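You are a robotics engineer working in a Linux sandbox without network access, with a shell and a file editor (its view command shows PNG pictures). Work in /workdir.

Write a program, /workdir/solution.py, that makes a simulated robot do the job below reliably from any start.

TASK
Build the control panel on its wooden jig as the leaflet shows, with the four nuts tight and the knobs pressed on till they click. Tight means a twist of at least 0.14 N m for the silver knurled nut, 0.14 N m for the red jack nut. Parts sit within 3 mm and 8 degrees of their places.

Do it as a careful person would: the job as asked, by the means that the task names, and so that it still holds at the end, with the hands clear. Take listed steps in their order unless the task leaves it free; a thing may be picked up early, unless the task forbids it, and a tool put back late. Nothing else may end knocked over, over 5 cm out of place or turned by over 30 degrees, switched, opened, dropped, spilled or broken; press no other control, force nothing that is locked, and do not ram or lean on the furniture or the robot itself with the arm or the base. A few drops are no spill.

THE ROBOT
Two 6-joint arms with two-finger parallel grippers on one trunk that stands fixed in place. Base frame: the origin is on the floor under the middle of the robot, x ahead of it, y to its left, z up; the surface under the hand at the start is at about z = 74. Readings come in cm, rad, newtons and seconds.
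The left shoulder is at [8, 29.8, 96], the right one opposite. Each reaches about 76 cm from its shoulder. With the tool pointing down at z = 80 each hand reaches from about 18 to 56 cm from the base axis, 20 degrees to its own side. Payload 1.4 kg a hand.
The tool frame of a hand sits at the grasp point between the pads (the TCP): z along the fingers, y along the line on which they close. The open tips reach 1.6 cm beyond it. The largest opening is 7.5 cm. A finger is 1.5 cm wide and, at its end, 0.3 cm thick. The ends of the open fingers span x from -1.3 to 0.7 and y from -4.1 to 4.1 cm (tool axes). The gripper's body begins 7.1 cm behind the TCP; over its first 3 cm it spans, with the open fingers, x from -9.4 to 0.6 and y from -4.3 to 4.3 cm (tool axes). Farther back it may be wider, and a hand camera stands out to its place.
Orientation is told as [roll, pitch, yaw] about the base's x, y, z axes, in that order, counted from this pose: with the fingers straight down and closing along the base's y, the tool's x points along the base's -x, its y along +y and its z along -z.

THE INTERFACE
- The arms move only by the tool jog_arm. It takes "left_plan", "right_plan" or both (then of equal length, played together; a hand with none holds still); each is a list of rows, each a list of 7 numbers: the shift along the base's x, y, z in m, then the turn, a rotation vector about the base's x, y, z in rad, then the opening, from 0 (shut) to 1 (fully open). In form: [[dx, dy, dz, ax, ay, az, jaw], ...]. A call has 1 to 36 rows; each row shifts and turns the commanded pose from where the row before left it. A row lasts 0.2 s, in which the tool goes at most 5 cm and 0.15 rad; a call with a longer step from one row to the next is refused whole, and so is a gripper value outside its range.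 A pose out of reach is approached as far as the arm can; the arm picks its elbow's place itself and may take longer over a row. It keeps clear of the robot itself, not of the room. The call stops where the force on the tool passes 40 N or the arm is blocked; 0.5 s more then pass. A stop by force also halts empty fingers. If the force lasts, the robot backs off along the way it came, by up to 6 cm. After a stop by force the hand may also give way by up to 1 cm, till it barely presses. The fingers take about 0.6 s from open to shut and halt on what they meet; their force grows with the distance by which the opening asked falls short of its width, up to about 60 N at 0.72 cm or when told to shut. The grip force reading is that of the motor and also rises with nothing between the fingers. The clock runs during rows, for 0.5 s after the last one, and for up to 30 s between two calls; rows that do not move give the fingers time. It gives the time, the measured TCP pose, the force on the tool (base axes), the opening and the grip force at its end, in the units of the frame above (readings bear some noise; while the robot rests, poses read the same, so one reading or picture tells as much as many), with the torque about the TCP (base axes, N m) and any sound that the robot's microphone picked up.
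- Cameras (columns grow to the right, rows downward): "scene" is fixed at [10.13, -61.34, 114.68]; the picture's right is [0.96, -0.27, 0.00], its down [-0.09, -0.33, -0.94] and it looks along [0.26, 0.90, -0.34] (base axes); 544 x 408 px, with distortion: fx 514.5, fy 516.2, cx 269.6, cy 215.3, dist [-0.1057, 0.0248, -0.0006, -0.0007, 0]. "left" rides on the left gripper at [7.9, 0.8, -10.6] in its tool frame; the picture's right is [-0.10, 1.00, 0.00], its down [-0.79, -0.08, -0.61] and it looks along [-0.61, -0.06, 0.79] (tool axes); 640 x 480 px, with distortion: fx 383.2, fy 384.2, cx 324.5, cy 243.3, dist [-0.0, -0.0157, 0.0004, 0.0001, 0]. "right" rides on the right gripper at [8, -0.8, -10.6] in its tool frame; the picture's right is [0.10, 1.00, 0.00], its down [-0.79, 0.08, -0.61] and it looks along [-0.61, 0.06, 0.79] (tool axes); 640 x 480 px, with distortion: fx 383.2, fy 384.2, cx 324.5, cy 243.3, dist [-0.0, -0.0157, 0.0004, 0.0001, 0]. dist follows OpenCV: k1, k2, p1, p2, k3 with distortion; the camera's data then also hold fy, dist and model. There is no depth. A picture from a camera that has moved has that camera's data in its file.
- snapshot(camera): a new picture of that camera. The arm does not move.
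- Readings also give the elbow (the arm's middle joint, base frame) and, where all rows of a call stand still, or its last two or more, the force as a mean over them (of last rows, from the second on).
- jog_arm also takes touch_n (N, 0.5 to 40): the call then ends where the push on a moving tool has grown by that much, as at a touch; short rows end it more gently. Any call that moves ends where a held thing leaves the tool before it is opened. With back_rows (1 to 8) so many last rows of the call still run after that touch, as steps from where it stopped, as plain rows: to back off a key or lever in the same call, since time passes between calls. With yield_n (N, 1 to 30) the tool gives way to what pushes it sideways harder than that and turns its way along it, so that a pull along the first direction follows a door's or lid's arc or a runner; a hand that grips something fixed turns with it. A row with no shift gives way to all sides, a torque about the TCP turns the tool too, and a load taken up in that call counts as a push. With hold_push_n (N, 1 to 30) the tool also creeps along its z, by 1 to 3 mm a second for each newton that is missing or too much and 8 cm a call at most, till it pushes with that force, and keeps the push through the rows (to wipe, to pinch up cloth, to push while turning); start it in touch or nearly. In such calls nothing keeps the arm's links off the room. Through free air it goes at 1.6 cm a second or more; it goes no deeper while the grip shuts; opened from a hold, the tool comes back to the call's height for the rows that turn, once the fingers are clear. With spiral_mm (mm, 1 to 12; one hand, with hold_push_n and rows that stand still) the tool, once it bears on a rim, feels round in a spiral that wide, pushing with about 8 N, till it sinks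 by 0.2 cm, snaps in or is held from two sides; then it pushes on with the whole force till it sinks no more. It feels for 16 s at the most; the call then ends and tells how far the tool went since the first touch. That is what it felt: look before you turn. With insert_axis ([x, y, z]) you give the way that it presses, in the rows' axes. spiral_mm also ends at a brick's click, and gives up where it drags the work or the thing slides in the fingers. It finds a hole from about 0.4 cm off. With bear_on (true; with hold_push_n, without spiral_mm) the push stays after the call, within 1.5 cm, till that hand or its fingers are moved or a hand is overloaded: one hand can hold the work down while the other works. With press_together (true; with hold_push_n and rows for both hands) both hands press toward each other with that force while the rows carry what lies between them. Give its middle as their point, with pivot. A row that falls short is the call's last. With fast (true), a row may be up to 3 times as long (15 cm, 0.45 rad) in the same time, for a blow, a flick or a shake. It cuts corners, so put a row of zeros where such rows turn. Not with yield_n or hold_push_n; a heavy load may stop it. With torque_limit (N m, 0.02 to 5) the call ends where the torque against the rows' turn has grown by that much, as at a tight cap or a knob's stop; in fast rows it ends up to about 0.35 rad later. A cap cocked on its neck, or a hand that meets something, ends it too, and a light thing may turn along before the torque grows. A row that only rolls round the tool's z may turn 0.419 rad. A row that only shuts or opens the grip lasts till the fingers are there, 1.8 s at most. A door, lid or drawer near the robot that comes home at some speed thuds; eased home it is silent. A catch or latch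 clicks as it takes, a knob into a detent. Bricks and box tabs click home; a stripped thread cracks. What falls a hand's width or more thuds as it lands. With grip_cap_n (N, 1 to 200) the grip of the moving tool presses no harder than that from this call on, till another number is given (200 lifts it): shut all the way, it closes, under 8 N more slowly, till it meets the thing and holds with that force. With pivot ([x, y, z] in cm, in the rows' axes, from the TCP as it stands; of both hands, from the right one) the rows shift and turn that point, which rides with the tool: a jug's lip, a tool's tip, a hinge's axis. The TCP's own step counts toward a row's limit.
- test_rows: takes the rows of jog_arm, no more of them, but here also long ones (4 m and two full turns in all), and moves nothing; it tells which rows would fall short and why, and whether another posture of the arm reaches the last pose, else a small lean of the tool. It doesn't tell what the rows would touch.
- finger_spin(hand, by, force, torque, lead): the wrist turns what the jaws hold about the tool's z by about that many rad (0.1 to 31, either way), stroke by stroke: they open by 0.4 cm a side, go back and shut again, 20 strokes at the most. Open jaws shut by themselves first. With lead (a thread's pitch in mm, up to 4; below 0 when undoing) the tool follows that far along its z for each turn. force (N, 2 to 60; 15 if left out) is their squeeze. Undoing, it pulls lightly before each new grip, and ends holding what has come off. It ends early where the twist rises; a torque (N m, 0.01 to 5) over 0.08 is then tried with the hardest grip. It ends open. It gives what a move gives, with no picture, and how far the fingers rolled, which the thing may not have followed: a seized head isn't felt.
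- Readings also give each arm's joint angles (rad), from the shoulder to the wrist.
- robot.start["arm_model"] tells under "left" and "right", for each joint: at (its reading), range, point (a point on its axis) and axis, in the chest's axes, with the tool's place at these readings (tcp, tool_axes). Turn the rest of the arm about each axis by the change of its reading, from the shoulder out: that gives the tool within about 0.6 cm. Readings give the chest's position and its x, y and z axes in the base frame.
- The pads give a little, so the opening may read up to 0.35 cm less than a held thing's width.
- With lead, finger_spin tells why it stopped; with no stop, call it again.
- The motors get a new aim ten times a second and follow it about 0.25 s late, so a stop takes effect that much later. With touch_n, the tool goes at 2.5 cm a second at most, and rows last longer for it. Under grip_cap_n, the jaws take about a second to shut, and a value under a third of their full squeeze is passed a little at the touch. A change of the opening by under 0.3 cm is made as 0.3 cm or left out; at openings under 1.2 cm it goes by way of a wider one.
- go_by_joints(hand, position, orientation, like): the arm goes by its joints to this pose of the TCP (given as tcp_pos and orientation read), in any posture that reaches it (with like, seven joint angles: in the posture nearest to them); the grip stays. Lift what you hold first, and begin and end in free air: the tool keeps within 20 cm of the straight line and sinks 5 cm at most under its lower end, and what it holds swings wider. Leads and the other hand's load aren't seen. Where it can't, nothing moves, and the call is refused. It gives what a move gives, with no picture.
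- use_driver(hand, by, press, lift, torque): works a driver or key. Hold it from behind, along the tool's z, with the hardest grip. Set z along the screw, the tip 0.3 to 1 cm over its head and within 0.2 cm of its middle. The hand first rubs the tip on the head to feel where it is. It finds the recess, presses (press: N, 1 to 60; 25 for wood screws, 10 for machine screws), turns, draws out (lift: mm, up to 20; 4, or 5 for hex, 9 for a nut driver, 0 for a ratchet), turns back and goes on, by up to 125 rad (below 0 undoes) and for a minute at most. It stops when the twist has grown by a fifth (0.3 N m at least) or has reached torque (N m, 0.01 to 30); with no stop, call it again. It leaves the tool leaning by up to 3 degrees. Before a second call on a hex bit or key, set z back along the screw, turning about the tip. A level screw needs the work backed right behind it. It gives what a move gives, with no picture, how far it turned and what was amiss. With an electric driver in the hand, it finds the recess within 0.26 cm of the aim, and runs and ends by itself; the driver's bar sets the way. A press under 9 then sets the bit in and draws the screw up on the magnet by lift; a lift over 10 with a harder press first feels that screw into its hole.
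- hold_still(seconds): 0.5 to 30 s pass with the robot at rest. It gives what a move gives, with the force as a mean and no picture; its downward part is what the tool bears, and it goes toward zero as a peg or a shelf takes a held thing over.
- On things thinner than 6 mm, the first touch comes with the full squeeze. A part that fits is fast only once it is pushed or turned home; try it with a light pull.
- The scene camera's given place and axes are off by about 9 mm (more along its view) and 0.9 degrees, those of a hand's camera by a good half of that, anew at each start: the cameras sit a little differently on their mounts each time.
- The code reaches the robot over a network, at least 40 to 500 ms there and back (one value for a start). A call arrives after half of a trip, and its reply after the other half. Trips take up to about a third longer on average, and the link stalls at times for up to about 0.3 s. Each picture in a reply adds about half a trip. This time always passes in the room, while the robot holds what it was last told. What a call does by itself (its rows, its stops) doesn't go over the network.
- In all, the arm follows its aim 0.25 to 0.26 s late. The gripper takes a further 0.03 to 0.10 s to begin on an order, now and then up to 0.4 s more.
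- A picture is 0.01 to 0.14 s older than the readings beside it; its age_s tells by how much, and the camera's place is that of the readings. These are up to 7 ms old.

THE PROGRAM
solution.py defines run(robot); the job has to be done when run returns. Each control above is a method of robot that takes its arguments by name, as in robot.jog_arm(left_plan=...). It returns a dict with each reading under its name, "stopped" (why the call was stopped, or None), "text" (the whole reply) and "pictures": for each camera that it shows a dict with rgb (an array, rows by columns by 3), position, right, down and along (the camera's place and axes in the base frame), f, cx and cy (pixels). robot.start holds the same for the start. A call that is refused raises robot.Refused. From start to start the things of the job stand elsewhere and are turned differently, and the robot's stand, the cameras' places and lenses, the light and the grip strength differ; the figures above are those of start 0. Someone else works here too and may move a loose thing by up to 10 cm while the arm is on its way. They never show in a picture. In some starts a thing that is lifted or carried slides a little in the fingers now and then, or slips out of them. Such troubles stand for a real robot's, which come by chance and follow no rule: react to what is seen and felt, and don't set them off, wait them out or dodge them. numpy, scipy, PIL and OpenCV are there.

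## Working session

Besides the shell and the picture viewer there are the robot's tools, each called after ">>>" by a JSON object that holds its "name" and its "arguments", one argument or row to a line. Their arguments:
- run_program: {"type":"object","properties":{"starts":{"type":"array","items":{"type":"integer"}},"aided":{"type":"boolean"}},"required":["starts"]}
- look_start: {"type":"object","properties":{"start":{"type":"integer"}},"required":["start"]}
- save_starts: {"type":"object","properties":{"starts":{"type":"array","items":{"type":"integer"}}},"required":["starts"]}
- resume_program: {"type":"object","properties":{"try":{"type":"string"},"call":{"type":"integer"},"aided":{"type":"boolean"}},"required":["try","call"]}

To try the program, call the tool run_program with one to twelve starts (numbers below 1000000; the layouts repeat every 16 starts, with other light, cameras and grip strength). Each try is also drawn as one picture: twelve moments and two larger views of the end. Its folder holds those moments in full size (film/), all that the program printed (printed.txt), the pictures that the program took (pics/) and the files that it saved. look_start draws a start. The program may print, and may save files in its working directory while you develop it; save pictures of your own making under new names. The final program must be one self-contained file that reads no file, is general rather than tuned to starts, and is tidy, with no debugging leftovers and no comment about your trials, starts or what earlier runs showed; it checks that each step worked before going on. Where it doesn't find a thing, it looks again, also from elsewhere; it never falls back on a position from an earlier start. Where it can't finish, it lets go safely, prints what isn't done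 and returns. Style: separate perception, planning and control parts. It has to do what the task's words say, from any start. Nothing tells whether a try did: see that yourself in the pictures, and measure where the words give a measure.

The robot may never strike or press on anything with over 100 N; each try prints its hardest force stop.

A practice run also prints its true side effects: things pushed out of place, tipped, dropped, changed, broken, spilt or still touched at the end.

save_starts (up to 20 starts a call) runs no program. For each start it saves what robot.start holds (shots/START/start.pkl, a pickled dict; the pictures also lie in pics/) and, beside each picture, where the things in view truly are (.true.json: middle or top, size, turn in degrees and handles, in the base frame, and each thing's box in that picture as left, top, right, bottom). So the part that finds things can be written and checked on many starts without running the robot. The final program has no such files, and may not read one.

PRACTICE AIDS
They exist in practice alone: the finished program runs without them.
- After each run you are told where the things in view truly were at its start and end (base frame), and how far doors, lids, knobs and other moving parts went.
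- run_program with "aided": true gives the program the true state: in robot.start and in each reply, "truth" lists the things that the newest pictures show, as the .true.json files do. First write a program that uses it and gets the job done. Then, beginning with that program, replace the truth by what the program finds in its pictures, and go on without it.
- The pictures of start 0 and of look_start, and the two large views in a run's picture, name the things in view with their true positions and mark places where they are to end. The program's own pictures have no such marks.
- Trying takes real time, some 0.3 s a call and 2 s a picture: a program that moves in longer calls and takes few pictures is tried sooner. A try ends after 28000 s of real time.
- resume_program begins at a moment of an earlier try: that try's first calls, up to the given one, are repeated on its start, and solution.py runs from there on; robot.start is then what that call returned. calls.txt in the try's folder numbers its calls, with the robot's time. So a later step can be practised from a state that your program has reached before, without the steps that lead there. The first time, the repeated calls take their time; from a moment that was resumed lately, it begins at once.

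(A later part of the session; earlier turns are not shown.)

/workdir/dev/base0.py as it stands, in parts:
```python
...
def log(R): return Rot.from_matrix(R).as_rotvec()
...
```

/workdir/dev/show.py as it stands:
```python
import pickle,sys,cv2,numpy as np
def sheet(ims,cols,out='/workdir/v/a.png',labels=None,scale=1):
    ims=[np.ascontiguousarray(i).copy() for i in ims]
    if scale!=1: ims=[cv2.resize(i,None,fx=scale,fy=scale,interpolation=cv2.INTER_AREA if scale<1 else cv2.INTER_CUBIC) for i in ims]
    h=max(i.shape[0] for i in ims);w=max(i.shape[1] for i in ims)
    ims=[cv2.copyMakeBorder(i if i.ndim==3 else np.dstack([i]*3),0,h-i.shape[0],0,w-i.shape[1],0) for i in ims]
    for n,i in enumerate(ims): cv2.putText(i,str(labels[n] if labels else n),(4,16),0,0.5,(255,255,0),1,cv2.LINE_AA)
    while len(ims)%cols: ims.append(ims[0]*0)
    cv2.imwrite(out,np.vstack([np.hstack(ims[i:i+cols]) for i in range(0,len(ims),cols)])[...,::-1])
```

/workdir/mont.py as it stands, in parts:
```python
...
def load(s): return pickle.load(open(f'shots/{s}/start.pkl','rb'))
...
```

View /workdir/v/a.png

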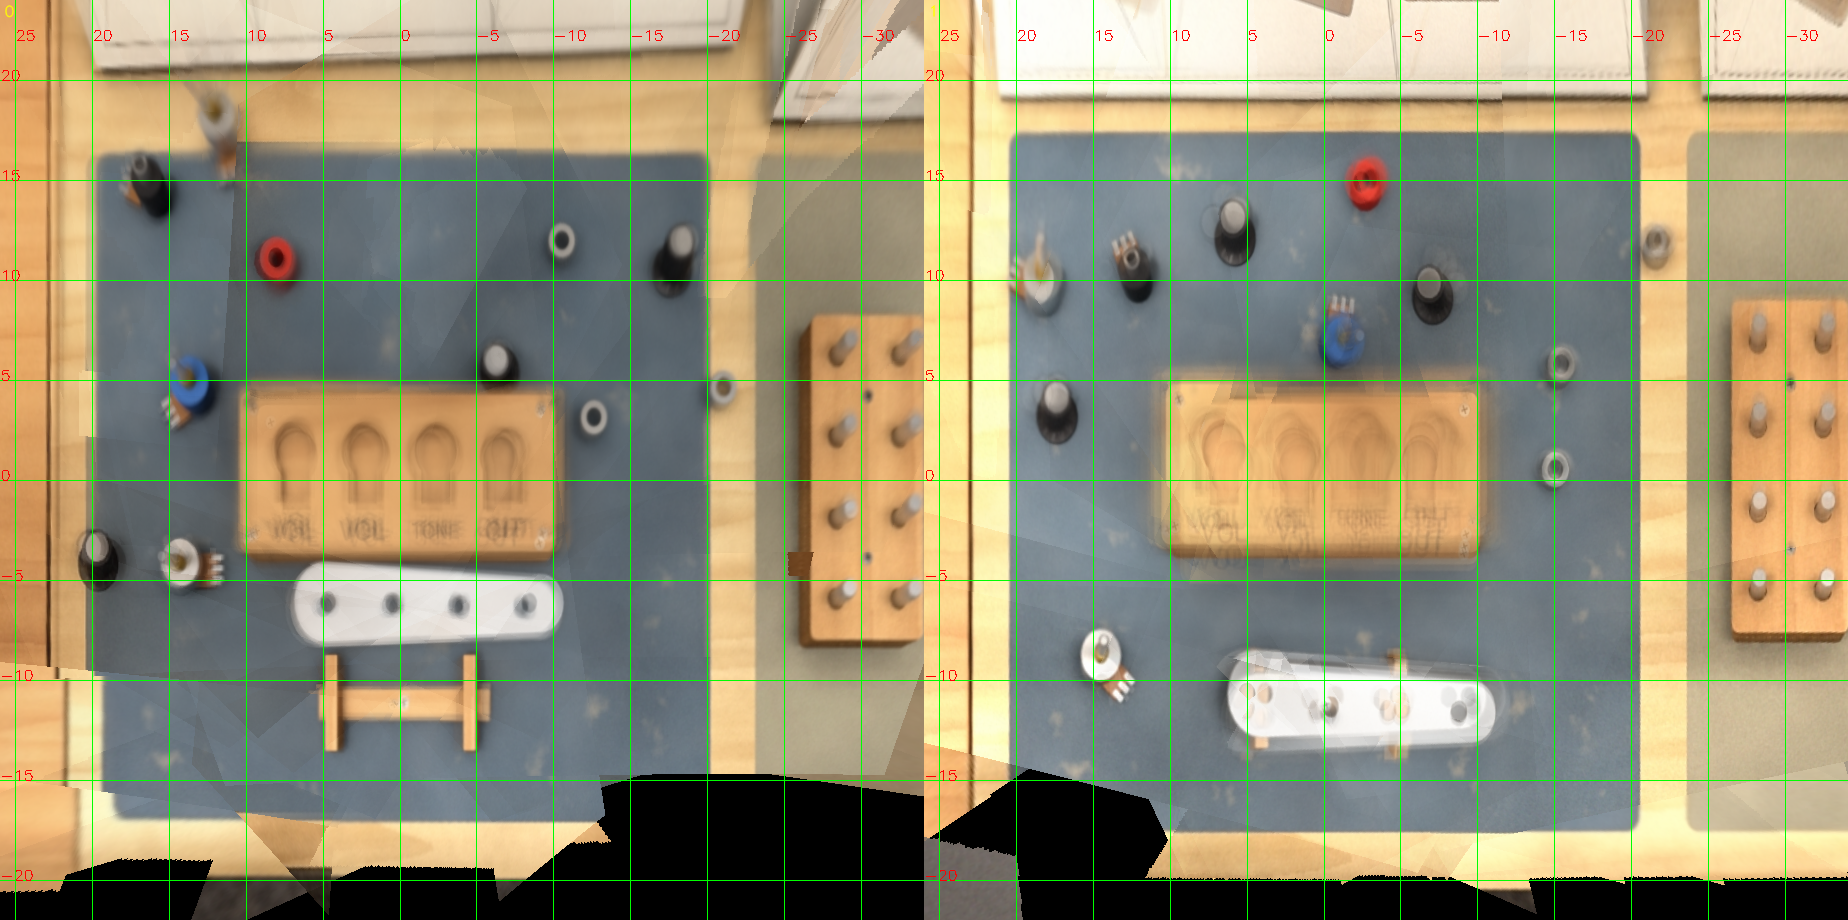

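```bash
cd /workdir; ls; ls dev runs; wc -l dev/*.py; cat dev/base0.py
```

```text
bev0.py
crop.py
dev
kin0.py
kin1.py
mm.py
mont.py
pics
runs
shots
solution.py
start0
tr.py
v
dev:
__pycache__
base0.py
core1.py
fits.pkl
jig1.py
jig2.py
jig3.py
kin2.py
kin3.py
ortho.png
part1.py
part2.py
plate1.py
show.py
t1.py

runs:
002_start1
003_start1
004_start1
004_start14
004_start7
   68 dev/base0.py
   68 dev/core1.py
   80 dev/jig1.py
   39 dev/jig2.py
   31 dev/jig3.py
   31 dev/kin2.py
   36 dev/kin3.py
   36 dev/part1.py
   84 dev/part2.py
   31 dev/plate1.py
    9 dev/show.py
   17 dev/t1.py
  530 total
import numpy as np, pickle, time
from scipy.spatial.transform import Rotation as Rot
DOWN=np.diag([-1.,1,-1]); J=[0,1,3,4,5,6]
JIG={0:(33,8),1:(38,3),2:(43,5),3:(43,-10),4:(38,-5),5:(44,-1),6:(48,0),7:(39,-10),8:(43,-5),9:(38,-4),10:(38,10),11:(33,-10),12:(38,10),13:(48,5),14:(49,2),15:(33,6)}
def rod(v): return Rot.from_rotvec(v).as_matrix()
def log(R): return Rot.from_matrix(R).as_rotvec()
def tool(yaw,tilt=0,side=0): return rod([0,0,np.radians(yaw)])@rod([0,-np.radians(tilt),0])@rod([np.radians(side),0,0])@DOWN
class K:
    def __init__(s,m):
        s.a=np.array(m['axis'])[J]; s.a/=np.linalg.norm(s.a,axis=1)[:,None]; s.p=np.array(m['point'])[J]+[0,0,96]; s.at=np.array(m['at'])[J]
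        s.R=Rot.from_matrix(np.array(m['tool_axes']).T).as_matrix(); s.t=np.array(m['tcp'])+[0,0,96]; s.lim=np.array(m['range'])[J]
    def fk(s,q):
        R=np.eye(3);t=np.zeros(3);A=[];P=[]
        for a,p,d in zip(s.a,s.p,q-s.at):
            A.append(R@a);P.append(R@p+t)
            r=rod(a*d); t=R@(p-r@p)+t;R=R@r
        return R@s.R,R@s.t+t,np.array(A),np.array(P)
    def ik(s,R,p,q=None):
        q=np.array([0.3,.5,1.3,1.2,1.57,0]) if q is None else q
        for i in range(60):
            Rr,pp,A,P=s.fk(q)
            e=np.r_[p-pp,20*log(R@Rr.T)]
            if np.abs(e).max()<0.01: return q
            Jm=np.vstack([np.cross(A,pp-P).T,20*A.T])
            d=np.linalg.solve(Jm.T@Jm+0.05*np.eye(6),Jm.T@e); d*=min(1,0.4/np.abs(d).max())
            q=np.clip(q+d,s.lim[:,0]+.04,s.lim[:,1]-.04)
            q[2]=max(q[2],0.4)
        return None
LOG=[]
class Arm:
    def __init__(s,robot,side):
        s.robot=robot;s.side=side;s.k=K(robot.start['arm_model'][side]);s.r=robot.start;s.jaw=1
    def get(s,k): return s.r[s.side+'_'+k]
    @property
    def q(s): return np.array(s.get('joint angles'))[J]
    @property
    def p(s): return np.array(s.get('tcp_pos'))
    @property
    def R(s): return Rot.from_euler('xyz',s.get('orientation')).as_matrix()@DOWN
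    def rows(s,rows,**k):
        for i in range(0,len(rows),36):
            s.r=s.robot.jog_arm(**{s.side+'_plan':[list(map(float,r)) for r in rows[i:i+36]]},**k)
            if s.r['stopped']: print('STOP',s.r['stopped']);break
        return s.r
    def goto(s,R,p):
        q1=s.k.ik(R,np.array(p,float))
        if q1 is None: return False
        q0=s.q;n=1
        while True:
            P=[s.k.fk(q0+(q1-q0)*i/n)[:2] for i in range(n+1)]
            rows=np.array([np.r_[(b[1]-a[1])/100,log(b[0]@a[0].T),s.jaw] for a,b in zip(P,P[1:])])
            if np.linalg.norm(rows[:,:3],axis=1).max()<.03 and np.linalg.norm(rows[:,3:6],axis=1).max()<.12: break
            n+=1
        s.rows(rows); s.line(R,p)
        return True
    def line(s,R,p,step=.02,**k):
        d=(np.array(p)-s.p)/100;a=log(R@s.R.T)
        n=int(max(1,np.ceil(np.linalg.norm(d)/step),np.ceil(np.linalg.norm(a)/.1)))
        return s.rows([np.r_[d/n,a/n,s.jaw]]*n,**k)
    def grip(s,jaw,**k):
        s.jaw=jaw; return s.rows([[0,0,0,0,0,0,jaw]]*2,**k)
    def snap(s,tag,cam=None):
        cam=cam or s.side
        x=s.robot.snapshot(camera=cam)
        d={k:v for k,v in s.r.items() if k not in('pictures','arm_model')}
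        d.update(tag=tag,side=cam,pic=x['pictures'][cam],truth=x.get('truth'))
        LOG.append(d); return d
def save(robot): pickle.dump(dict(start=robot.start,log=LOG),open('log.pkl','wb'))
```

```bash
cd /workdir; cat dev/core1.py; cat dev/jig1.py; cat solution.py
```

```text
import cv2, numpy as np
from scipy.spatial.transform import Rotation
def rot(v): return cv2.Rodrigues(np.asarray(v,float))[0]
def rotvec(R): return Rotation.from_matrix(R[:3,:3]).as_rotvec()
def pose(R=np.eye(3),p=(0,0,0)):
    T=np.eye(4);T[:3,:3]=R;T[:3,3]=p;return T
def inv(T): return pose(T[:3,:3].T,-T[:3,:3].T@T[:3,3])
def ap(T,P): return np.asarray(P)@T[:3,:3].T+T[:3,3]
def twist(x): return pose(rot(x[3:6]),x[:3])
def unit(v): return v/np.maximum(np.linalg.norm(v,axis=-1,keepdims=True),1e-9)
class View:
    def __init__(s,shot):
        s.rgb=shot['rgb'].astype(np.float32);s.f=np.array([shot['f'],shot['fy']]);s.c=np.array([shot['cx'],shot['cy']]);s.dist=np.array(shot['dist'],float)
        s.nominal=pose(Rotation.from_matrix(np.array([shot['right'],shot['down'],shot['along']]).T).as_matrix(),shot['position'])
        s.lum=cv2.GaussianBlur(s.rgb@np.float32([.5,.5,0]),(0,0),.6)
        s.free=np.ones(s.lum.shape,np.uint8)
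    def px(s,P,zoom=0):
        z=np.maximum(P[...,2],.5);x=P[...,0]/z;y=P[...,1]/z
        k1,k2,p1,p2,k3=s.dist;r2=np.minimum(x*x+y*y,2.5);d=1+r2*(k1+r2*(k2+r2*k3))
        return np.stack([x*d+2*p1*x*y+p2*(r2+2*x*x),y*d+p1*(r2+2*y*y)+2*p2*x*y],-1)*s.f*(1+zoom)+s.c
    def rays(s,uv):
        K=np.array([[s.f[0],0,s.c[0]],[0,s.f[1],s.c[1]],[0,0,1]])
        n=cv2.undistortPoints(np.asarray(uv,float).reshape(-1,1,2),K,s.dist)[:,0]
        return np.c_[n,np.ones(len(n))]
    def sample(s,img,uv):
        uv=uv.astype(np.float32); return cv2.remap(img,uv[...,0],uv[...,1],cv2.INTER_LINEAR,borderMode=cv2.BORDER_REPLICATE)
    def sees(s,uv,m=3):
        h,w=s.lum.shape;i=np.clip(np.round(uv).astype(int),0,[w-1,h-1])
        return (uv[...,0]>m)&(uv[...,0]<w-1-m)&(uv[...,1]>m)&(uv[...,1]<h-1-m)&(s.free[i[...,1],i[...,0]]>0)
def chain(pts,step=.2,closed=False):
    pts=np.array(pts,float)
    if closed: pts=np.vstack([pts,pts[:1]])
    L=np.r_[0,np.cumsum(np.linalg.norm(np.diff(pts,axis=0),axis=1))]
    n=step if isinstance(step,int) else max(1,int(round(L[-1]/step)))
    t=(np.arange(n)+.5)/n*L[-1]
    at=lambda t:np.stack([np.interp(t,L,c) for c in pts.T],-1)
    return at(t),unit(at(t+.01)-at(t-.01))
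def arc(c,r,a0,a1,n=24):
    a=np.linspace(a0,a1,n);return np.c_[c[0]+np.ravel(r)[0]*np.cos(a),c[1]+np.ravel(r)[-1]*np.sin(a)]
def normals(view,T,P,D):
    uv=view.px(ap(T,P));t=unit(view.px(ap(T,P+.02*D))-uv)
    return uv,np.stack([-t[:,1],t[:,0]],-1),t
def search(view,img,uv,n,t,kind,reach):
    """kind +1/-1: brightness rises/falls along n; 0: dark line"""
    s=np.arange(-reach-3,reach+3.01,.5)
    g=uv[:,None]+s[None,:,None]*n[:,None]
    p=sum(view.sample(img,g+k*t[:,None]) for k in (-1,0,1))/3
    e=p[:,8:-4]-p[:,4:-8]
    r=np.minimum(p[:,:-12],p[:,12:])*0+(p[:,2:-10]+p[:,10:-2])/2-p[:,6:-6]
    resp=np.where(kind[:,None]==0,r,e*kind[:,None]); s=s[6:-6]
    k=np.argmax(resp[:,1:-1]*np.exp(-.5*(s[1:-1]/reach)**2),1)+1;i=np.arange(len(k))
    for _ in range(2): k=np.clip(k+(resp[i,k+1]>resp[i,k])-1*(resp[i,k-1]>resp[i,k]),1,len(s)-2)
    a,b,c=resp[i,k-1],resp[i,k],resp[i,k+1]
    ok=(b>=a)&(b>=c)
    off=s[k]+.25*(a-c)/np.minimum(a-2*b+c,-1e-6)*ok
    return off,np.where(ok,b,0)
def solve(res,x0,sig,w=None,scale=None,iters=4,mean=None):
    x=np.array(x0,float);sig=np.asarray(sig,float);mean=np.array(x0,float) if mean is None else mean
    for it in range(iters):
        r=res(x);Jm=np.stack([(res(x+1e-4*min(1,s)*e)-r)/(1e-4*min(1,s)) for s,e in zip(sig,np.eye(len(x)))],1)
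        W=np.ones(len(r)) if w is None else w
        d=np.zeros(len(x))
        for _ in range(4 if scale else 1):
            Wr=W/(1+((r+Jm@d)/scale)**2)**2 if scale else W
            H=Jm.T@(Jm*Wr[:,None])+np.diag(sig**-2.)
            d=-np.linalg.solve(H,Jm.T@(Wr*r)+(x-mean)*sig**-2.)
        x=x+d
    return x,H
from core1 import *
from show import *
PAR=dict(hx=4.0,hy=10.25,cr=.6,px=.9,pitch=4.5,py=0,r=1.27,rj=1.07,sw=.875,sl=2.5,tx=-2.8)
def letters():
    # (u: to the reader's right, v: up), in cm from the word's middle
    def V(x): return [[(x-.33,.42),(x-.03,-.38)],[(x+.03,-.38),(x+.33,.42)]]
    return V
TEXT={ # strokes in (u,v)
}
def strokes(p):
    VOL=[[(-1.26,.40),(-1.01,-.30)],[(-.88,-.30),(-.63,.40)],arc((.08,0),(.36,.40),0,6.283),[(.75,.40),(.75,-.28)],[(.9,-.39),(1.35,-.39)]]
    TONE=[[(-1.42,.31),(-.90,.31)],[(-1.15,.18),(-1.15,-.3)],arc((-.45,0),(.28,.31),0,6.283),[(.10,.1),(.10,-.3)],[(.58,.3),(.58,-.1)],[(.87,.25),(.87,-.25)],[(1.0,.31),(1.35,.31)],[(1.0,0),(1.35,0)],[(1.0,-.31),(1.35,-.31)]]
    OUT=[arc((-.92,0),(.37,.40),0,6.283),[(-.21,.4),(-.21,-.1)],arc((.12,-.1),(.33,.3),3.14,6.283),[(.44,-.1),(.44,.4)],[(.7,.4),(1.42,.4)],[(1.06,.25),(1.06,-.4)]]
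    return [VOL,VOL,TONE,OUT]
def model(p,counts=None):
    hx,hy,cr=p['hx'],p['hy'],p['cr'];C=[]
    for i,(sx,sy) in enumerate([(1,1),(-1,1),(-1,-1),(1,-1)]):
        C.append((arc((sx*(hx-cr),sy*(hy-cr)),cr,i*np.pi/2,(i+1)*np.pi/2),4,1,0))
    C+=[([(hx,-hy+cr),(hx,hy-cr)],80,1,0),([(hx-cr,hy),(-hx+cr,hy)],30,1,0),([(-hx,hy-cr),(-hx,-hy+cr)],80,1,0),([(-hx+cr,-hy),(hx-cr,-hy)],30,1,0)]
    for i in range(4):
        y=p['py']+(1.5-i)*p['pitch'];x=p['px'];r=p['r'] if i<3 else p['rj'];sw=p['sw'];a=np.pi-np.arcsin(sw/r)-.1;x0=x-np.sqrt(r*r-sw*sw)-.1;x1=x-p['sl']
        C+=[(arc((x,y),r,-a,a,60),28,-1,1),([(x0,y+sw),(x1+.1,y+sw)],7,-1,1),([(x1,y+sw-.1),(x1,y-sw+.1)],7,-1,1),([(x1+.1,y-sw),(x0,y-sw)],7,-1,1)]
        for s in strokes(p)[i]:
            s=np.array(s);C.append((np.c_[p['tx']+s[:,1],y-s[:,0]],12 if len(s)>2 else 4,0,2))
    P,D,Kd,G=[],[],[],[]
    for pts,n,k,g in C:
        a,b=chain(pts,n);P.append(a);D.append(b);Kd+=[k]*len(a);G+=[g]*len(a)
    z=lambda a:np.c_[np.vstack(a),np.zeros(len(Kd))]
    return z(P),z(D),-np.array(Kd,float),np.array(G)
def darkmask(v):
    g=v.rgb.max(2);m=(g<.42*np.percentile(g,85)).astype(np.uint8)
    m=cv2.morphologyEx(m,cv2.MORPH_OPEN,np.ones((3,3)));m[:150]=0
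    n,l=cv2.connectedComponents(m);keep=np.unique(l[380:]);keep=keep[keep>0]
    v.free=(1-cv2.dilate(np.isin(l,keep).astype(np.uint8),np.ones((13,13))))
def coarse(v,T):
    s=.25;X,Y=np.meshgrid(np.arange(20,62,s),np.arange(-30,30,s),indexing='ij')
    uv=v.px(ap(inv(T),np.stack([X,Y,X*0+76.2],-1)));b=v.sample(v.rgb,uv);ok=v.sees(uv)
    w=(b[...,0]-b[...,2])/(b[...,0]+b[...,2]+20);wood=((w>.12)&ok).astype(np.float32);blue=((w<0)&ok).astype(np.float32)
    best=(0,)
    gx,gy=np.meshgrid(np.arange(-32,33)*s,np.arange(-56,57)*s,indexing='ij')
    for a in np.radians(np.arange(-15,16,1.5)):
        x=np.abs(gx*np.cos(a)+gy*np.sin(a));y=np.abs(gy*np.cos(a)-gx*np.sin(a))
        I=((x<4)&(y<10.25)).astype(np.float32);O=((x<6)&(y<12.25))-I
        f=lambda im,k:cv2.filter2D(im,-1,k/k.sum(),borderType=0)
        sc=f(wood-blue,I).clip(0)*f(blue-.5*wood,O).clip(0)
        i=np.unravel_index(sc.argmax(),sc.shape)
        if sc[i]>best[0]: best=(sc[i],pose(rot([0,0,a]),[X[i],Y[i],76.2]))
    return best
def track(v,T,M,reaches,sig=(2,2,2,.1,.1,.2)):
    P,D,Kd,G=M;sw=0
    for reach in reaches:
        uv,n,t=normals(v,T,P,D);m=v.sees(uv)&((G==0)|(reach<5)|((G==1)&(reach<8)))
        off,st=search(v,v.lum,uv[m],n[m],t[m],Kd[m],reach);tg=uv[m]+off[:,None]*n[m]
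        w=np.clip(st/40,0,1)**2*(st>8)
        res=lambda x:((v.px(ap(T@twist(x),P[m]))-tg)*n[m]).sum(1)-x[6]*Kd[m]
        x,H=solve(res,np.zeros(7),list(sig)+[.3],w,scale=max(.6,reach*.6),iters=2)
        r=res(x);T=T@twist(x)
    good=(np.abs(r)<.8)&(w>.1)
    return T,dict(m=m,tg=tg,n=n[m],w=w,r=r,sw=x[6],good=good,H=H,frac=[round(float(good[G[m]==g].mean()),2) if (G[m]==g).any() else -1 for g in range(3)])
if __name__=='__main__':
    import time
    M=model(PAR);out=[]
    for run in ['004_start1','004_start14','004_start7']:
        L=pickle.load(open(f'../runs/{run}/log.pkl','rb'))['log'];ims=[];t0=time.time();bad=0
        for i,d in enumerate(L):
            if d['tag']=='side': continue
            v=View(d['pic']);darkmask(v);c=coarse(v,v.nominal)
            if c[0]<.15: print('none',i,c[0]);continue
            T=inv(v.nominal)@c[1]
            T,f=track(v,T,M,[20,12,7,4,3,2,2])
            ok=min(f['frac'][0],f['frac'][2])>.6
            if not ok: print(run,i,round(c[0],2),f['frac'],round(f['sw'],2))
            else: out.append(dict(run=run,i=i,T=T,f=f,d={k:x for k,x in d.items() if k!='pic'},cam={k:x for k,x in d['pic'].items() if k!='rgb'}))
            if i in (6,31):
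                im=cv2.resize(d['pic']['rgb'],None,fx=2,fy=2,interpolation=cv2.INTER_CUBIC)[:560]
                for u,g in zip(v.px(ap(T,M[0][f['m']])),f['good']): cv2.circle(im,tuple(np.round((u*2+.5)*16).astype(int)),20,(0,255,0) if g else (255,0,0),-1,cv2.LINE_AA,4)
                ims.append(im)
        print(run,time.time()-t0)
        if run=='004_start14': sheet(ims,1)
    pickle.dump(out,open('fits.pkl','wb'))
import sys,os,re; sys.path.insert(0,'/workdir/dev')
from base0 import *
def run(robot):
    s=int(re.search(r'start(\d+)',os.getcwd()).group(1)); rng=np.random.default_rng(s)
    jx,jy=JIG[s%16]
    L,R=Arm(robot,'left'),Arm(robot,'right')
    park=lambda a:a.goto(tool(0,0),[27,(42 if a.side=='left' else -42),96])
    for a in (L,R): a.r=robot.hold_still(seconds=0.5); park(a)
    for a,sg in ((L,1),(R,-1)):
        a.r=robot.hold_still(seconds=0.5)
        for p,t in (((30,8*sg,96),10),((40,8*sg,96),20),((36,20*sg,94),10),((28,20*sg,94),0)):
            if a.goto(tool(0,t),p): a.snap('survey')
        n=0
        while n<22:
            yaw=-sg*rng.uniform(-40,110); tilt=rng.uniform(-8,25); side=rng.uniform(-8,8); z=rng.uniform(82,89)
            Rt=tool(yaw,tilt,side)
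            cam=Rt@[7.9,0,-10.6]; d=Rt@[-.37,0,.93]
            tgt=np.array([jx+rng.uniform(-2,2),jy+rng.uniform(-5,5),76])
            c=tgt-d*(z+cam[2]-76)/-d[2]; p=c-cam
            if p[0]>jx+8 or c[0]<20: continue
            if a.k.ik(Rt,p) is None: continue
            if n<5: a.grip([1,.6,.35,.2,0][n])
            if n==5: a.grip(1)
            a.goto(Rt,p); a.snap('cal'); n+=1
        a.goto(tool(0,10),[32,15*sg,94]); park(a)
    if s==1:
        L.r=R.r=robot.hold_still(seconds=.5)
        L.goto(tool(0,0),[36,8,90])
        for p,y,t in (([36,-9,90],90,30),([36,-14,92],90,35),([33,-11,88],75,30),([39,-11,90],100,30),([30,-14,90],60,35)):
            R.r=L.r
            if R.goto(tool(y,t),p):
                L.r=R.r
                for j in (1,0):
                    L.grip(j); L.snap('side','right')
        R.r=L.r;park(R)
    save(robot)
```

View /workdir/start0/pics/000_scene.png

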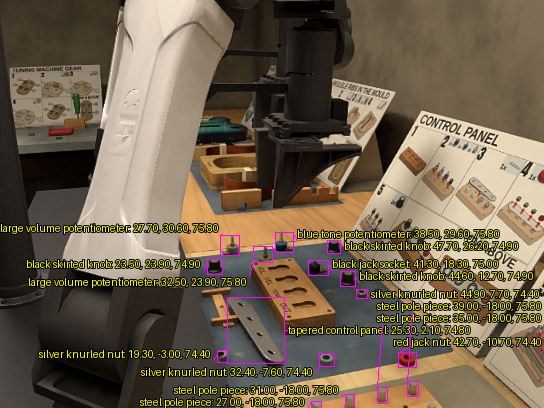

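```bash
cd /workdir; cat dev/show.py dev/kin3.py dev/part2.py dev/plate1.py; cd dev; python -c "
from show import *
import pickle
L=pickle.load(open('../runs/004_start1/log.pkl','rb'))['log']
sheet([L[i]['pic']['rgb'] for i in (0,2,4,8)],2)
print([(i,d['tag'],d['side']) for i,d in enumerate(L) if d['tag']=='side'])
"
```

```text
import pickle,sys,cv2,numpy as np
def sheet(ims,cols,out='/workdir/v/a.png',labels=None,scale=1):
    ims=[np.ascontiguousarray(i).copy() for i in ims]
    if scale!=1: ims=[cv2.resize(i,None,fx=scale,fy=scale,interpolation=cv2.INTER_AREA if scale<1 else cv2.INTER_CUBIC) for i in ims]
    h=max(i.shape[0] for i in ims);w=max(i.shape[1] for i in ims)
    ims=[cv2.copyMakeBorder(i if i.ndim==3 else np.dstack([i]*3),0,h-i.shape[0],0,w-i.shape[1],0) for i in ims]
    for n,i in enumerate(ims): cv2.putText(i,str(labels[n] if labels else n),(4,16),0,0.5,(255,255,0),1,cv2.LINE_AA)
    while len(ims)%cols: ims.append(ims[0]*0)
    cv2.imwrite(out,np.vstack([np.hstack(ims[i:i+cols]) for i in range(0,len(ims),cols)])[...,::-1])
from core1 import *
from base0 import K,DOWN,J
import pickle,sys
np.set_printoptions(precision=2,suppress=True,linewidth=200)
fits=pickle.load(open('fits.pkl','rb'))
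TRUE={'004_start1':(38.3,5),'004_start14':(48.3,0),'004_start7':(38.3,-10)}
for mode in ['tcp+sag','cam+sag','cam+sag+len','cam+sag+back','cam+sag+back+len+ax']:
 print('=====',mode)
 for run in TRUE:
  L=pickle.load(open(f'../runs/{run}/log.pkl','rb'))['log']
  for side in ['left','right']:
    F=[f for f in fits if f['run']==run and f['side']==side];k=K(F[0]['model'])
    Tr=[pose(Rotation.from_euler('xyz',f['d'][side+'_orientation']).as_matrix()@DOWN,f['d'][side+'_tcp_pos']) for f in F]
    Ms=[inv(t)@f['nominal'] for t,f in zip(Tr,F)];Mn=pose(Rotation.from_matrix([m[:3,:3] for m in Ms]).mean().as_matrix(),np.mean([m[:3,3] for m in Ms],0))
    if mode=='tcp+sag': print('mount spread',np.std([m[:3,3] for m in Ms],0),np.degrees(np.std([rotvec(inv(Mn)@m) for m in Ms],0)))
    if 'cam' in mode: Tr=[f['nominal']@inv(Mn) for f in F]
    Q=[np.array(f['d'][side+'_joint angles'])[J] for f in F];FK=[k.fk(q) for q in Q]
    S=[np.sign(q-np.array(L[f['i']-1][side+'_joint angles'])[J]) for q,f in zip(Q,F)]
    def tau(R,p,A,P):
        c=[P[1]*.5+P[2]*.5,P[2]*.5+P[3]*.5,P[3],P[4],p+R@[-4.4,0,-10]];m=[1.3,1.0,.45,.4,.7];jj=[1,2,3,4,5]
        return np.array([sum(mi*A[j]@np.cross(ci-P[j],[0,0,-.0981]) for ci,mi,ji in zip(c,m,jj) if ji>=j) for j in range(6)])
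    TAU=[tau(*f) for f in FK]
    def res(x):
        Jg=pose(rot([0,0,x[3]]),x[:3]+np.r_[TRUE[run],76.55]);o=[]
        for f,q,t,fk,tr,s in zip(F,Q,TAU,FK,Tr,S):
            R,p,A,P=k.fk(q+x[4:10]+x[16:22]*t+x[25:31]*s)
            p=p+x[22]*unit(P[2]-P[1])+x[23]*unit(P[3]-P[2])
            T=pose(rot(np.r_[x[31:33],0]),np.r_[6,30 if side=='left' else -30,90]-rot(np.r_[x[31:33],0])@np.r_[6,30 if side=='left' else -30,90])@pose(R,p)@inv(pose(*fk[:2]))@tr
            Tc=f['T'].copy();Tc[:3,3]*=(1+x[24])*4.4/4.5
            tool=Jg@inv(Tc)@inv(pose(rot(x[13:16]),x[10:13])@Mn)
            o.append(np.r_[(tool[:3,3]-T[:3,3])*10,np.degrees(rotvec(tool[:3,:3]@T[:3,:3].T))*4])
        return np.concatenate(o)
    on=lambda n,v:v if n in mode else 1e-6
    sig=np.r_[.2,.2,.2,.001,[.05]*6,[.4]*3,[.01]*3,[on('sag',.005)]*6,[on('len',.3)]*2,on('len',.01),[on('back',.003)]*6,[on('ax',.01)]*2]
    x,H=solve(res,np.zeros(33),sig*2,iters=3);r=res(x).reshape(-1,6)
    print(run[4:],side,'rms mm',r[:,:3].std(0),'deg',r[:,3:].std(0)/4,'jig',x[:3],'mount',x[10:13],'sag',np.degrees(x[17:21]),*(['len',x[22:24],round(x[24]*100,2)] if 'len' in mode else []),*(['back',np.degrees(x[25:31])] if 'back' in mode else []),np.degrees(x[31:33]) if 'ax' in mode else '')
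from part1 import *
def shape(kind,p):
    # frusta (r0,z0,r1,z1), rings (r,z), flat outlines
    flat=[]
    if kind in('vol','tone','jack'):
        fr=[(p['R'],0,p['R'],p['H']),(p['rb'],p['H'],p['rb'],p['hb'])];rings=[(p['R'],0),(p['R'],p['H']),(p['rb'],p['H']),(p['rb'],p['hb'])]
        if kind=='jack': rings.append((p['ri'],p['hb']))
        else: fr.append((p['rs'],p['hb'],p['rs'],p['hs']));rings.append((p['rt'],p['ht']))
        w,l,z=p['tw'],p['tl'],p['tz']
        flat=[[(1.0,w,z),(l,w,z)],[(1.0,-w,z),(l,-w,z)]]
        for y in(-p['lp'],0,p['lp']):
            a,b,h,z=p['l0'],p['l1'],p['lw'],p['lz']
            flat+=[[(a,y+h,z),(b,y+h,z)],[(a,y-h,z),(b,y-h,z)],[(a,y-.07,z),(a,y+.07,z)],[(b,y-.07,z),(b,y+.07,z)]]
    elif kind=='knob':
        fr=[(p['R'],0,p['R'],.08),(p['R'],.08,p['rb'],.4),(p['rb'],.4,p['rb2'],p['H']-.1)];rings=[(p['R'],p['z0']),(p['rc'],p['H']),(p['rt'],p['H']-.05)]
    else: fr=[(p['R'],0,p['R'],p['H'])];rings=[(p['R'],0),(p['R'],p['H']),(p['ri'],p['H'])]
    return fr,rings,flat
def contour(sh,eye):
    fr,rings,flat=sh;P=[];D=[];G=[]
    a=np.arange(36)*np.pi/18
    for g,(r,z) in enumerate(rings): P.append(np.c_[r*np.cos(a),r*np.sin(a),z+0*a]);D.append(np.c_[-np.sin(a),np.cos(a),0*a]);G+=[g]*36
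    rho,ph=np.hypot(*eye[:2]),np.arctan2(eye[1],eye[0])
    for r0,z0,r1,z1 in fr:
        c=(r0+(r1-r0)/(z1-z0)*(eye[2]-z0))/rho
        if z1-z0<.35: continue
        for s in(1,-1):
            f=ph+s*np.arccos(np.clip(c,-1,1));u=np.array([np.cos(f),np.sin(f)])
            x,d=chain([np.r_[r0*u,z0],np.r_[r1*u,z1]],5);P.append(x);D.append(d);G+=[10]*5
    for f in flat: x,d=chain(f,3);P.append(x);D.append(d);G+=[20]*3
    return np.vstack(P),np.vstack(D),np.array(G)
def visible(sh,P,eye):
    S=P[:,None]+unit(eye-P)[:,None]*np.arange(.06,3,.08)[None,:,None];r=np.hypot(S[...,0],S[...,1]);z=S[...,2];hid=np.zeros(len(P),bool)
    for r0,z0,r1,z1 in sh[0]: hid|=((z>z0)&(z<z1)&(r<r0+(r1-r0)*(z-z0)/(z1-z0)-.015)).any(1)
    return ~hid
def csearch(v,uv,n,t,reach):
    s=np.arange(-reach-1.5,reach+1.51,.5);g=uv[:,None]+s[None,:,None]*n[:,None]
    p=sum(v.sample(v.rgb,g+k*t[:,None]) for k in (-1,0,1))/3
    resp=np.linalg.norm(p[:,4:]-p[:,:-4],axis=-1);s=s[2:-2]
    pk=(resp[:,1:-1]>=resp[:,2:])&(resp[:,1:-1]>=resp[:,:-2])
    k=np.argmax(pk*resp[:,1:-1]*np.exp(-.5*(s[1:-1]/reach*1.5)**2),1)+1;i=np.arange(len(k))
    a,b,c=resp[i,k-1],resp[i,k],resp[i,k+1];ok=pk[i,k-1]
    return s[k]+.25*(a-c)/np.minimum(a-2*b+c,-1e-6)*ok,np.where(ok,b,0)
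TAB=dict(tw=.8,tl=2.05,tz=.3,lp=.57,l0=1.7,l1=2.35,lw=.14,lz=.4)
PP={'tone':dict(R=1.2,H=1.4,rb=.44,hb=2.0,rs=.3,hs=3.5,rt=.21,ht=3.6,**TAB),'jack':dict(R=1.0,H=1.4,rb=.48,hb=2.1,ri=.28,**TAB),
 'knob':dict(R=1.33,rb=.97,rb2=.95,H=1.8,z0=.05,rc=.75,rt=.9),'nut':dict(R=.87,H=.75,ri=.46),'red':dict(R=1.07,H=.75,ri=.48)}
PP['vol']=dict(PP['tone'])
def jighides(Pw,eye):
    S=Pw[:,None]+unit(eye-Pw)[:,None]*np.arange(0,8,.2)[None,:,None]
    return ((np.abs(S[...,0])<4.1)&(np.abs(S[...,1])<10.2)&(S[...,2]<.1)).any(1)
if __name__=='__main__':
  ims=[]
  for kind in ['tone','vol','jack','knob','nut','red']:
    par=PP[kind];keys=list(par);inst=[]
    for run,(V,th) in DATA.items():
        for t in th:
            if NAME[t['name']]!=kind: continue
            a=np.radians(t['yaw']-90)*(kind in('tone','vol','jack'));off={'jack':.68,'vol':.58,'tone':.58}.get(kind,0)
            p=np.r_[np.array(t['centre'][:2])-TRUE[run]-off*np.array([np.cos(a),np.sin(a)]),-2.4,a]
            vs=[v for v in V if v.sees(v.px(ap(v.T,p[:3]))[None],25)[0] and np.linalg.norm(ap(v.T,p[:3]))<34 and not(run=='004_start14' and v.side=='right')]
            if len(vs)>=3: inst.append((run,p,vs[:14],p.copy()))
    x=np.r_[[par[k] for k in keys],np.concatenate([i[1] for i in inst])];nk=len(keys)
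    TT=lambda y:pose(rot([0,0,y[3]]),y[:3])
    for reach in(4,3,2,1.5):
        obs=[];sh=shape(kind,dict(zip(keys,x)))
        for j,(run,p,vs,_) in enumerate(inst):
            To=TT(x[nk+4*j:nk+4*j+4])
            for v in vs:
                T=v.T@To;eye=inv(T)[:3,3];P,D,G=contour(sh,eye);uv,n,t=normals(v,T,P,D)
                m=visible(sh,P,eye)&v.sees(uv)&~jighides(ap(To,P),inv(v.T)[:3,3])
                if m.sum()<20: continue
                off,st=csearch(v,uv[m],n[m],t[m],reach);obs.append((j,v,eye,m,uv[m]+off[:,None]*n[m],n[m],np.clip(st/40,0,1)**2))
        def res(x):
            sh=shape(kind,dict(zip(keys,x)));cache={}
            return np.concatenate([((v.px(ap(v.T@TT(x[nk+4*j:nk+4*j+4]),contour(sh,eye)[0][m]))-tg)*n).sum(1) for j,v,eye,m,tg,n,w in obs])
        x,H=solve(res,x,np.r_[[.01 if reach>3 else .1]*nk,[.3]*(len(x)-nk)],np.concatenate([o[-1] for o in obs]),scale=reach*.5,iters=1)
    print(kind,dict(zip(keys,np.round(x[:nk],3).tolist())),'med',np.median(np.abs(res(x))).round(2))
    for j,i in enumerate(inst): print('   ',i[0],i[3][:2],x[nk+4*j:nk+4*j+4]-i[3],len(i[2]))
    obs.sort(key=lambda o:np.linalg.norm(o[2]))
    for j,v,eye,m,tg,n,w in obs[:4]:
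        uv=v.px(ap(v.T@TT(x[nk+4*j:nk+4*j+4]),contour(shape(kind,dict(zip(keys,x))),eye)[0][m]));c=uv.mean(0).astype(int)-50
        im=cv2.resize(cv2.copyMakeBorder(v.rgb.astype(np.uint8),60,60,60,60,0)[c[1]+60:c[1]+160,c[0]+60:c[0]+160],None,fx=3,fy=3,interpolation=cv2.INTER_CUBIC)
        for u in uv: cv2.circle(im,tuple(np.round(((u-c)*3+1)*16).astype(int)),10,(0,255,0),-1,cv2.LINE_AA,4)
        ims.append(im)
  sheet(ims,6)
from part2 import *
def pm(p):
    a,b,r1,r2,rh=p[:5];s=np.arcsin((r1-r2)/(a-b))
    A=arc((0,a),r1,-s,np.pi+s,60);B=arc((0,b),r2,np.pi+s,2*np.pi-s,60)
    C=[(A,30),(B,24),([A[-1],B[0]],50),([B[-1],A[0]],50)]+[(arc((p[6],(1.5-i)*p[5]),rh if i<3 else p[7],0,6.2832,60),16) for i in range(4)]
    o=[chain(*c) for c in C];z=lambda k:np.c_[np.vstack([x[k] for x in o]),np.zeros(218)]
    return z(0),z(1)
for run,p0 in (('004_start1',(27.1,2.8,-91)),('004_start14',(38.7,1.9,-89)),('004_start7',(32,-11.7,-91))):
    V=[v for v in DATA[run][0] if not(run=='004_start14' and v.side=='right')]
    x=np.r_[6.8,-7.2,2.05,1.6,.5,4.4,0,.5,p0[0]-TRUE[run][0],p0[1]-TRUE[run][1],-1.3 if run!='004_start7' else -2.3,0,0,np.radians(p0[2]+90)]
    for reach in(8,5,3,2,1.5):
        obs=[]
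        for v in V:
            P,D=pm(x);T=v.T@twist(x[8:]);uv,n,t=normals(v,T,P,D);m=v.sees(uv)&~jighides(ap(twist(x[8:]),P),inv(v.T)[:3,3])
            if m.sum()<40: continue
            off,st=csearch(v,uv[m],n[m],t[m],reach);obs.append((v,m,uv[m]+off[:,None]*n[m],n[m],np.clip(st/60,0,1)**2))
        def res(x):
            P=ap(twist(x[8:]),pm(x)[0]);return np.concatenate([((v.px(ap(v.T,P[m]))-tg)*n).sum(1) for v,m,tg,n,w in obs])
        x,H=solve(res,x,np.r_[[.2]*5,.001 if reach>3 else .1,.001,.2,[.3]*6],np.concatenate([o[-1] for o in obs]),scale=reach*.5,iters=2)
    print(run,x,len(obs),np.median(np.abs(res(x))))
ims=[]
for run,z in(('004_start7',-1.5),('004_start1',-2.5)):
    X,Y=np.meshgrid(np.arange(24,-22,-.05),np.arange(26,-34,-.065),indexing='ij');acc=0;wt=1e-30
    for v in DATA[run][0]:
        C=ap(v.T,np.stack([X,Y,X*0+z],-1));uv=v.px(C);e=inv(v.T)[:3,3];w=v.sees(uv)*(C[...,2]>1)*((e[2]-z)/np.linalg.norm(C,axis=-1))**12
        acc=acc+v.sample(v.rgb,uv)*w[...,None];wt=wt+w
    im=(acc/wt[...,None]).astype(np.uint8)
    for a in range(-20,24,5): cv2.line(im,(0,int((24-a)*20)),(2000,int((24-a)*20)),(0,255,0)); cv2.putText(im,str(a),(0,int((24-a)*20)),0,.5,(255,0,0))
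    for a in range(-30,26,5): cv2.line(im,(int((26-a)/.065),0),(int((26-a)/.065),2000),(0,255,0)); cv2.putText(im,str(a),(int((26-a)/.065),40),0,.5,(255,0,0))
    ims.append(im)
sheet(ims,2)
[(52, 'side', 'right'), (53, 'side', 'right'), (54, 'side', 'right'), (55, 'side', 'right'), (56, 'side', 'right'), (57, 'side', 'right'), (58, 'side', 'right'), (59, 'side', 'right'), (60, 'side', 'right'), (61, 'side', 'right')]
```

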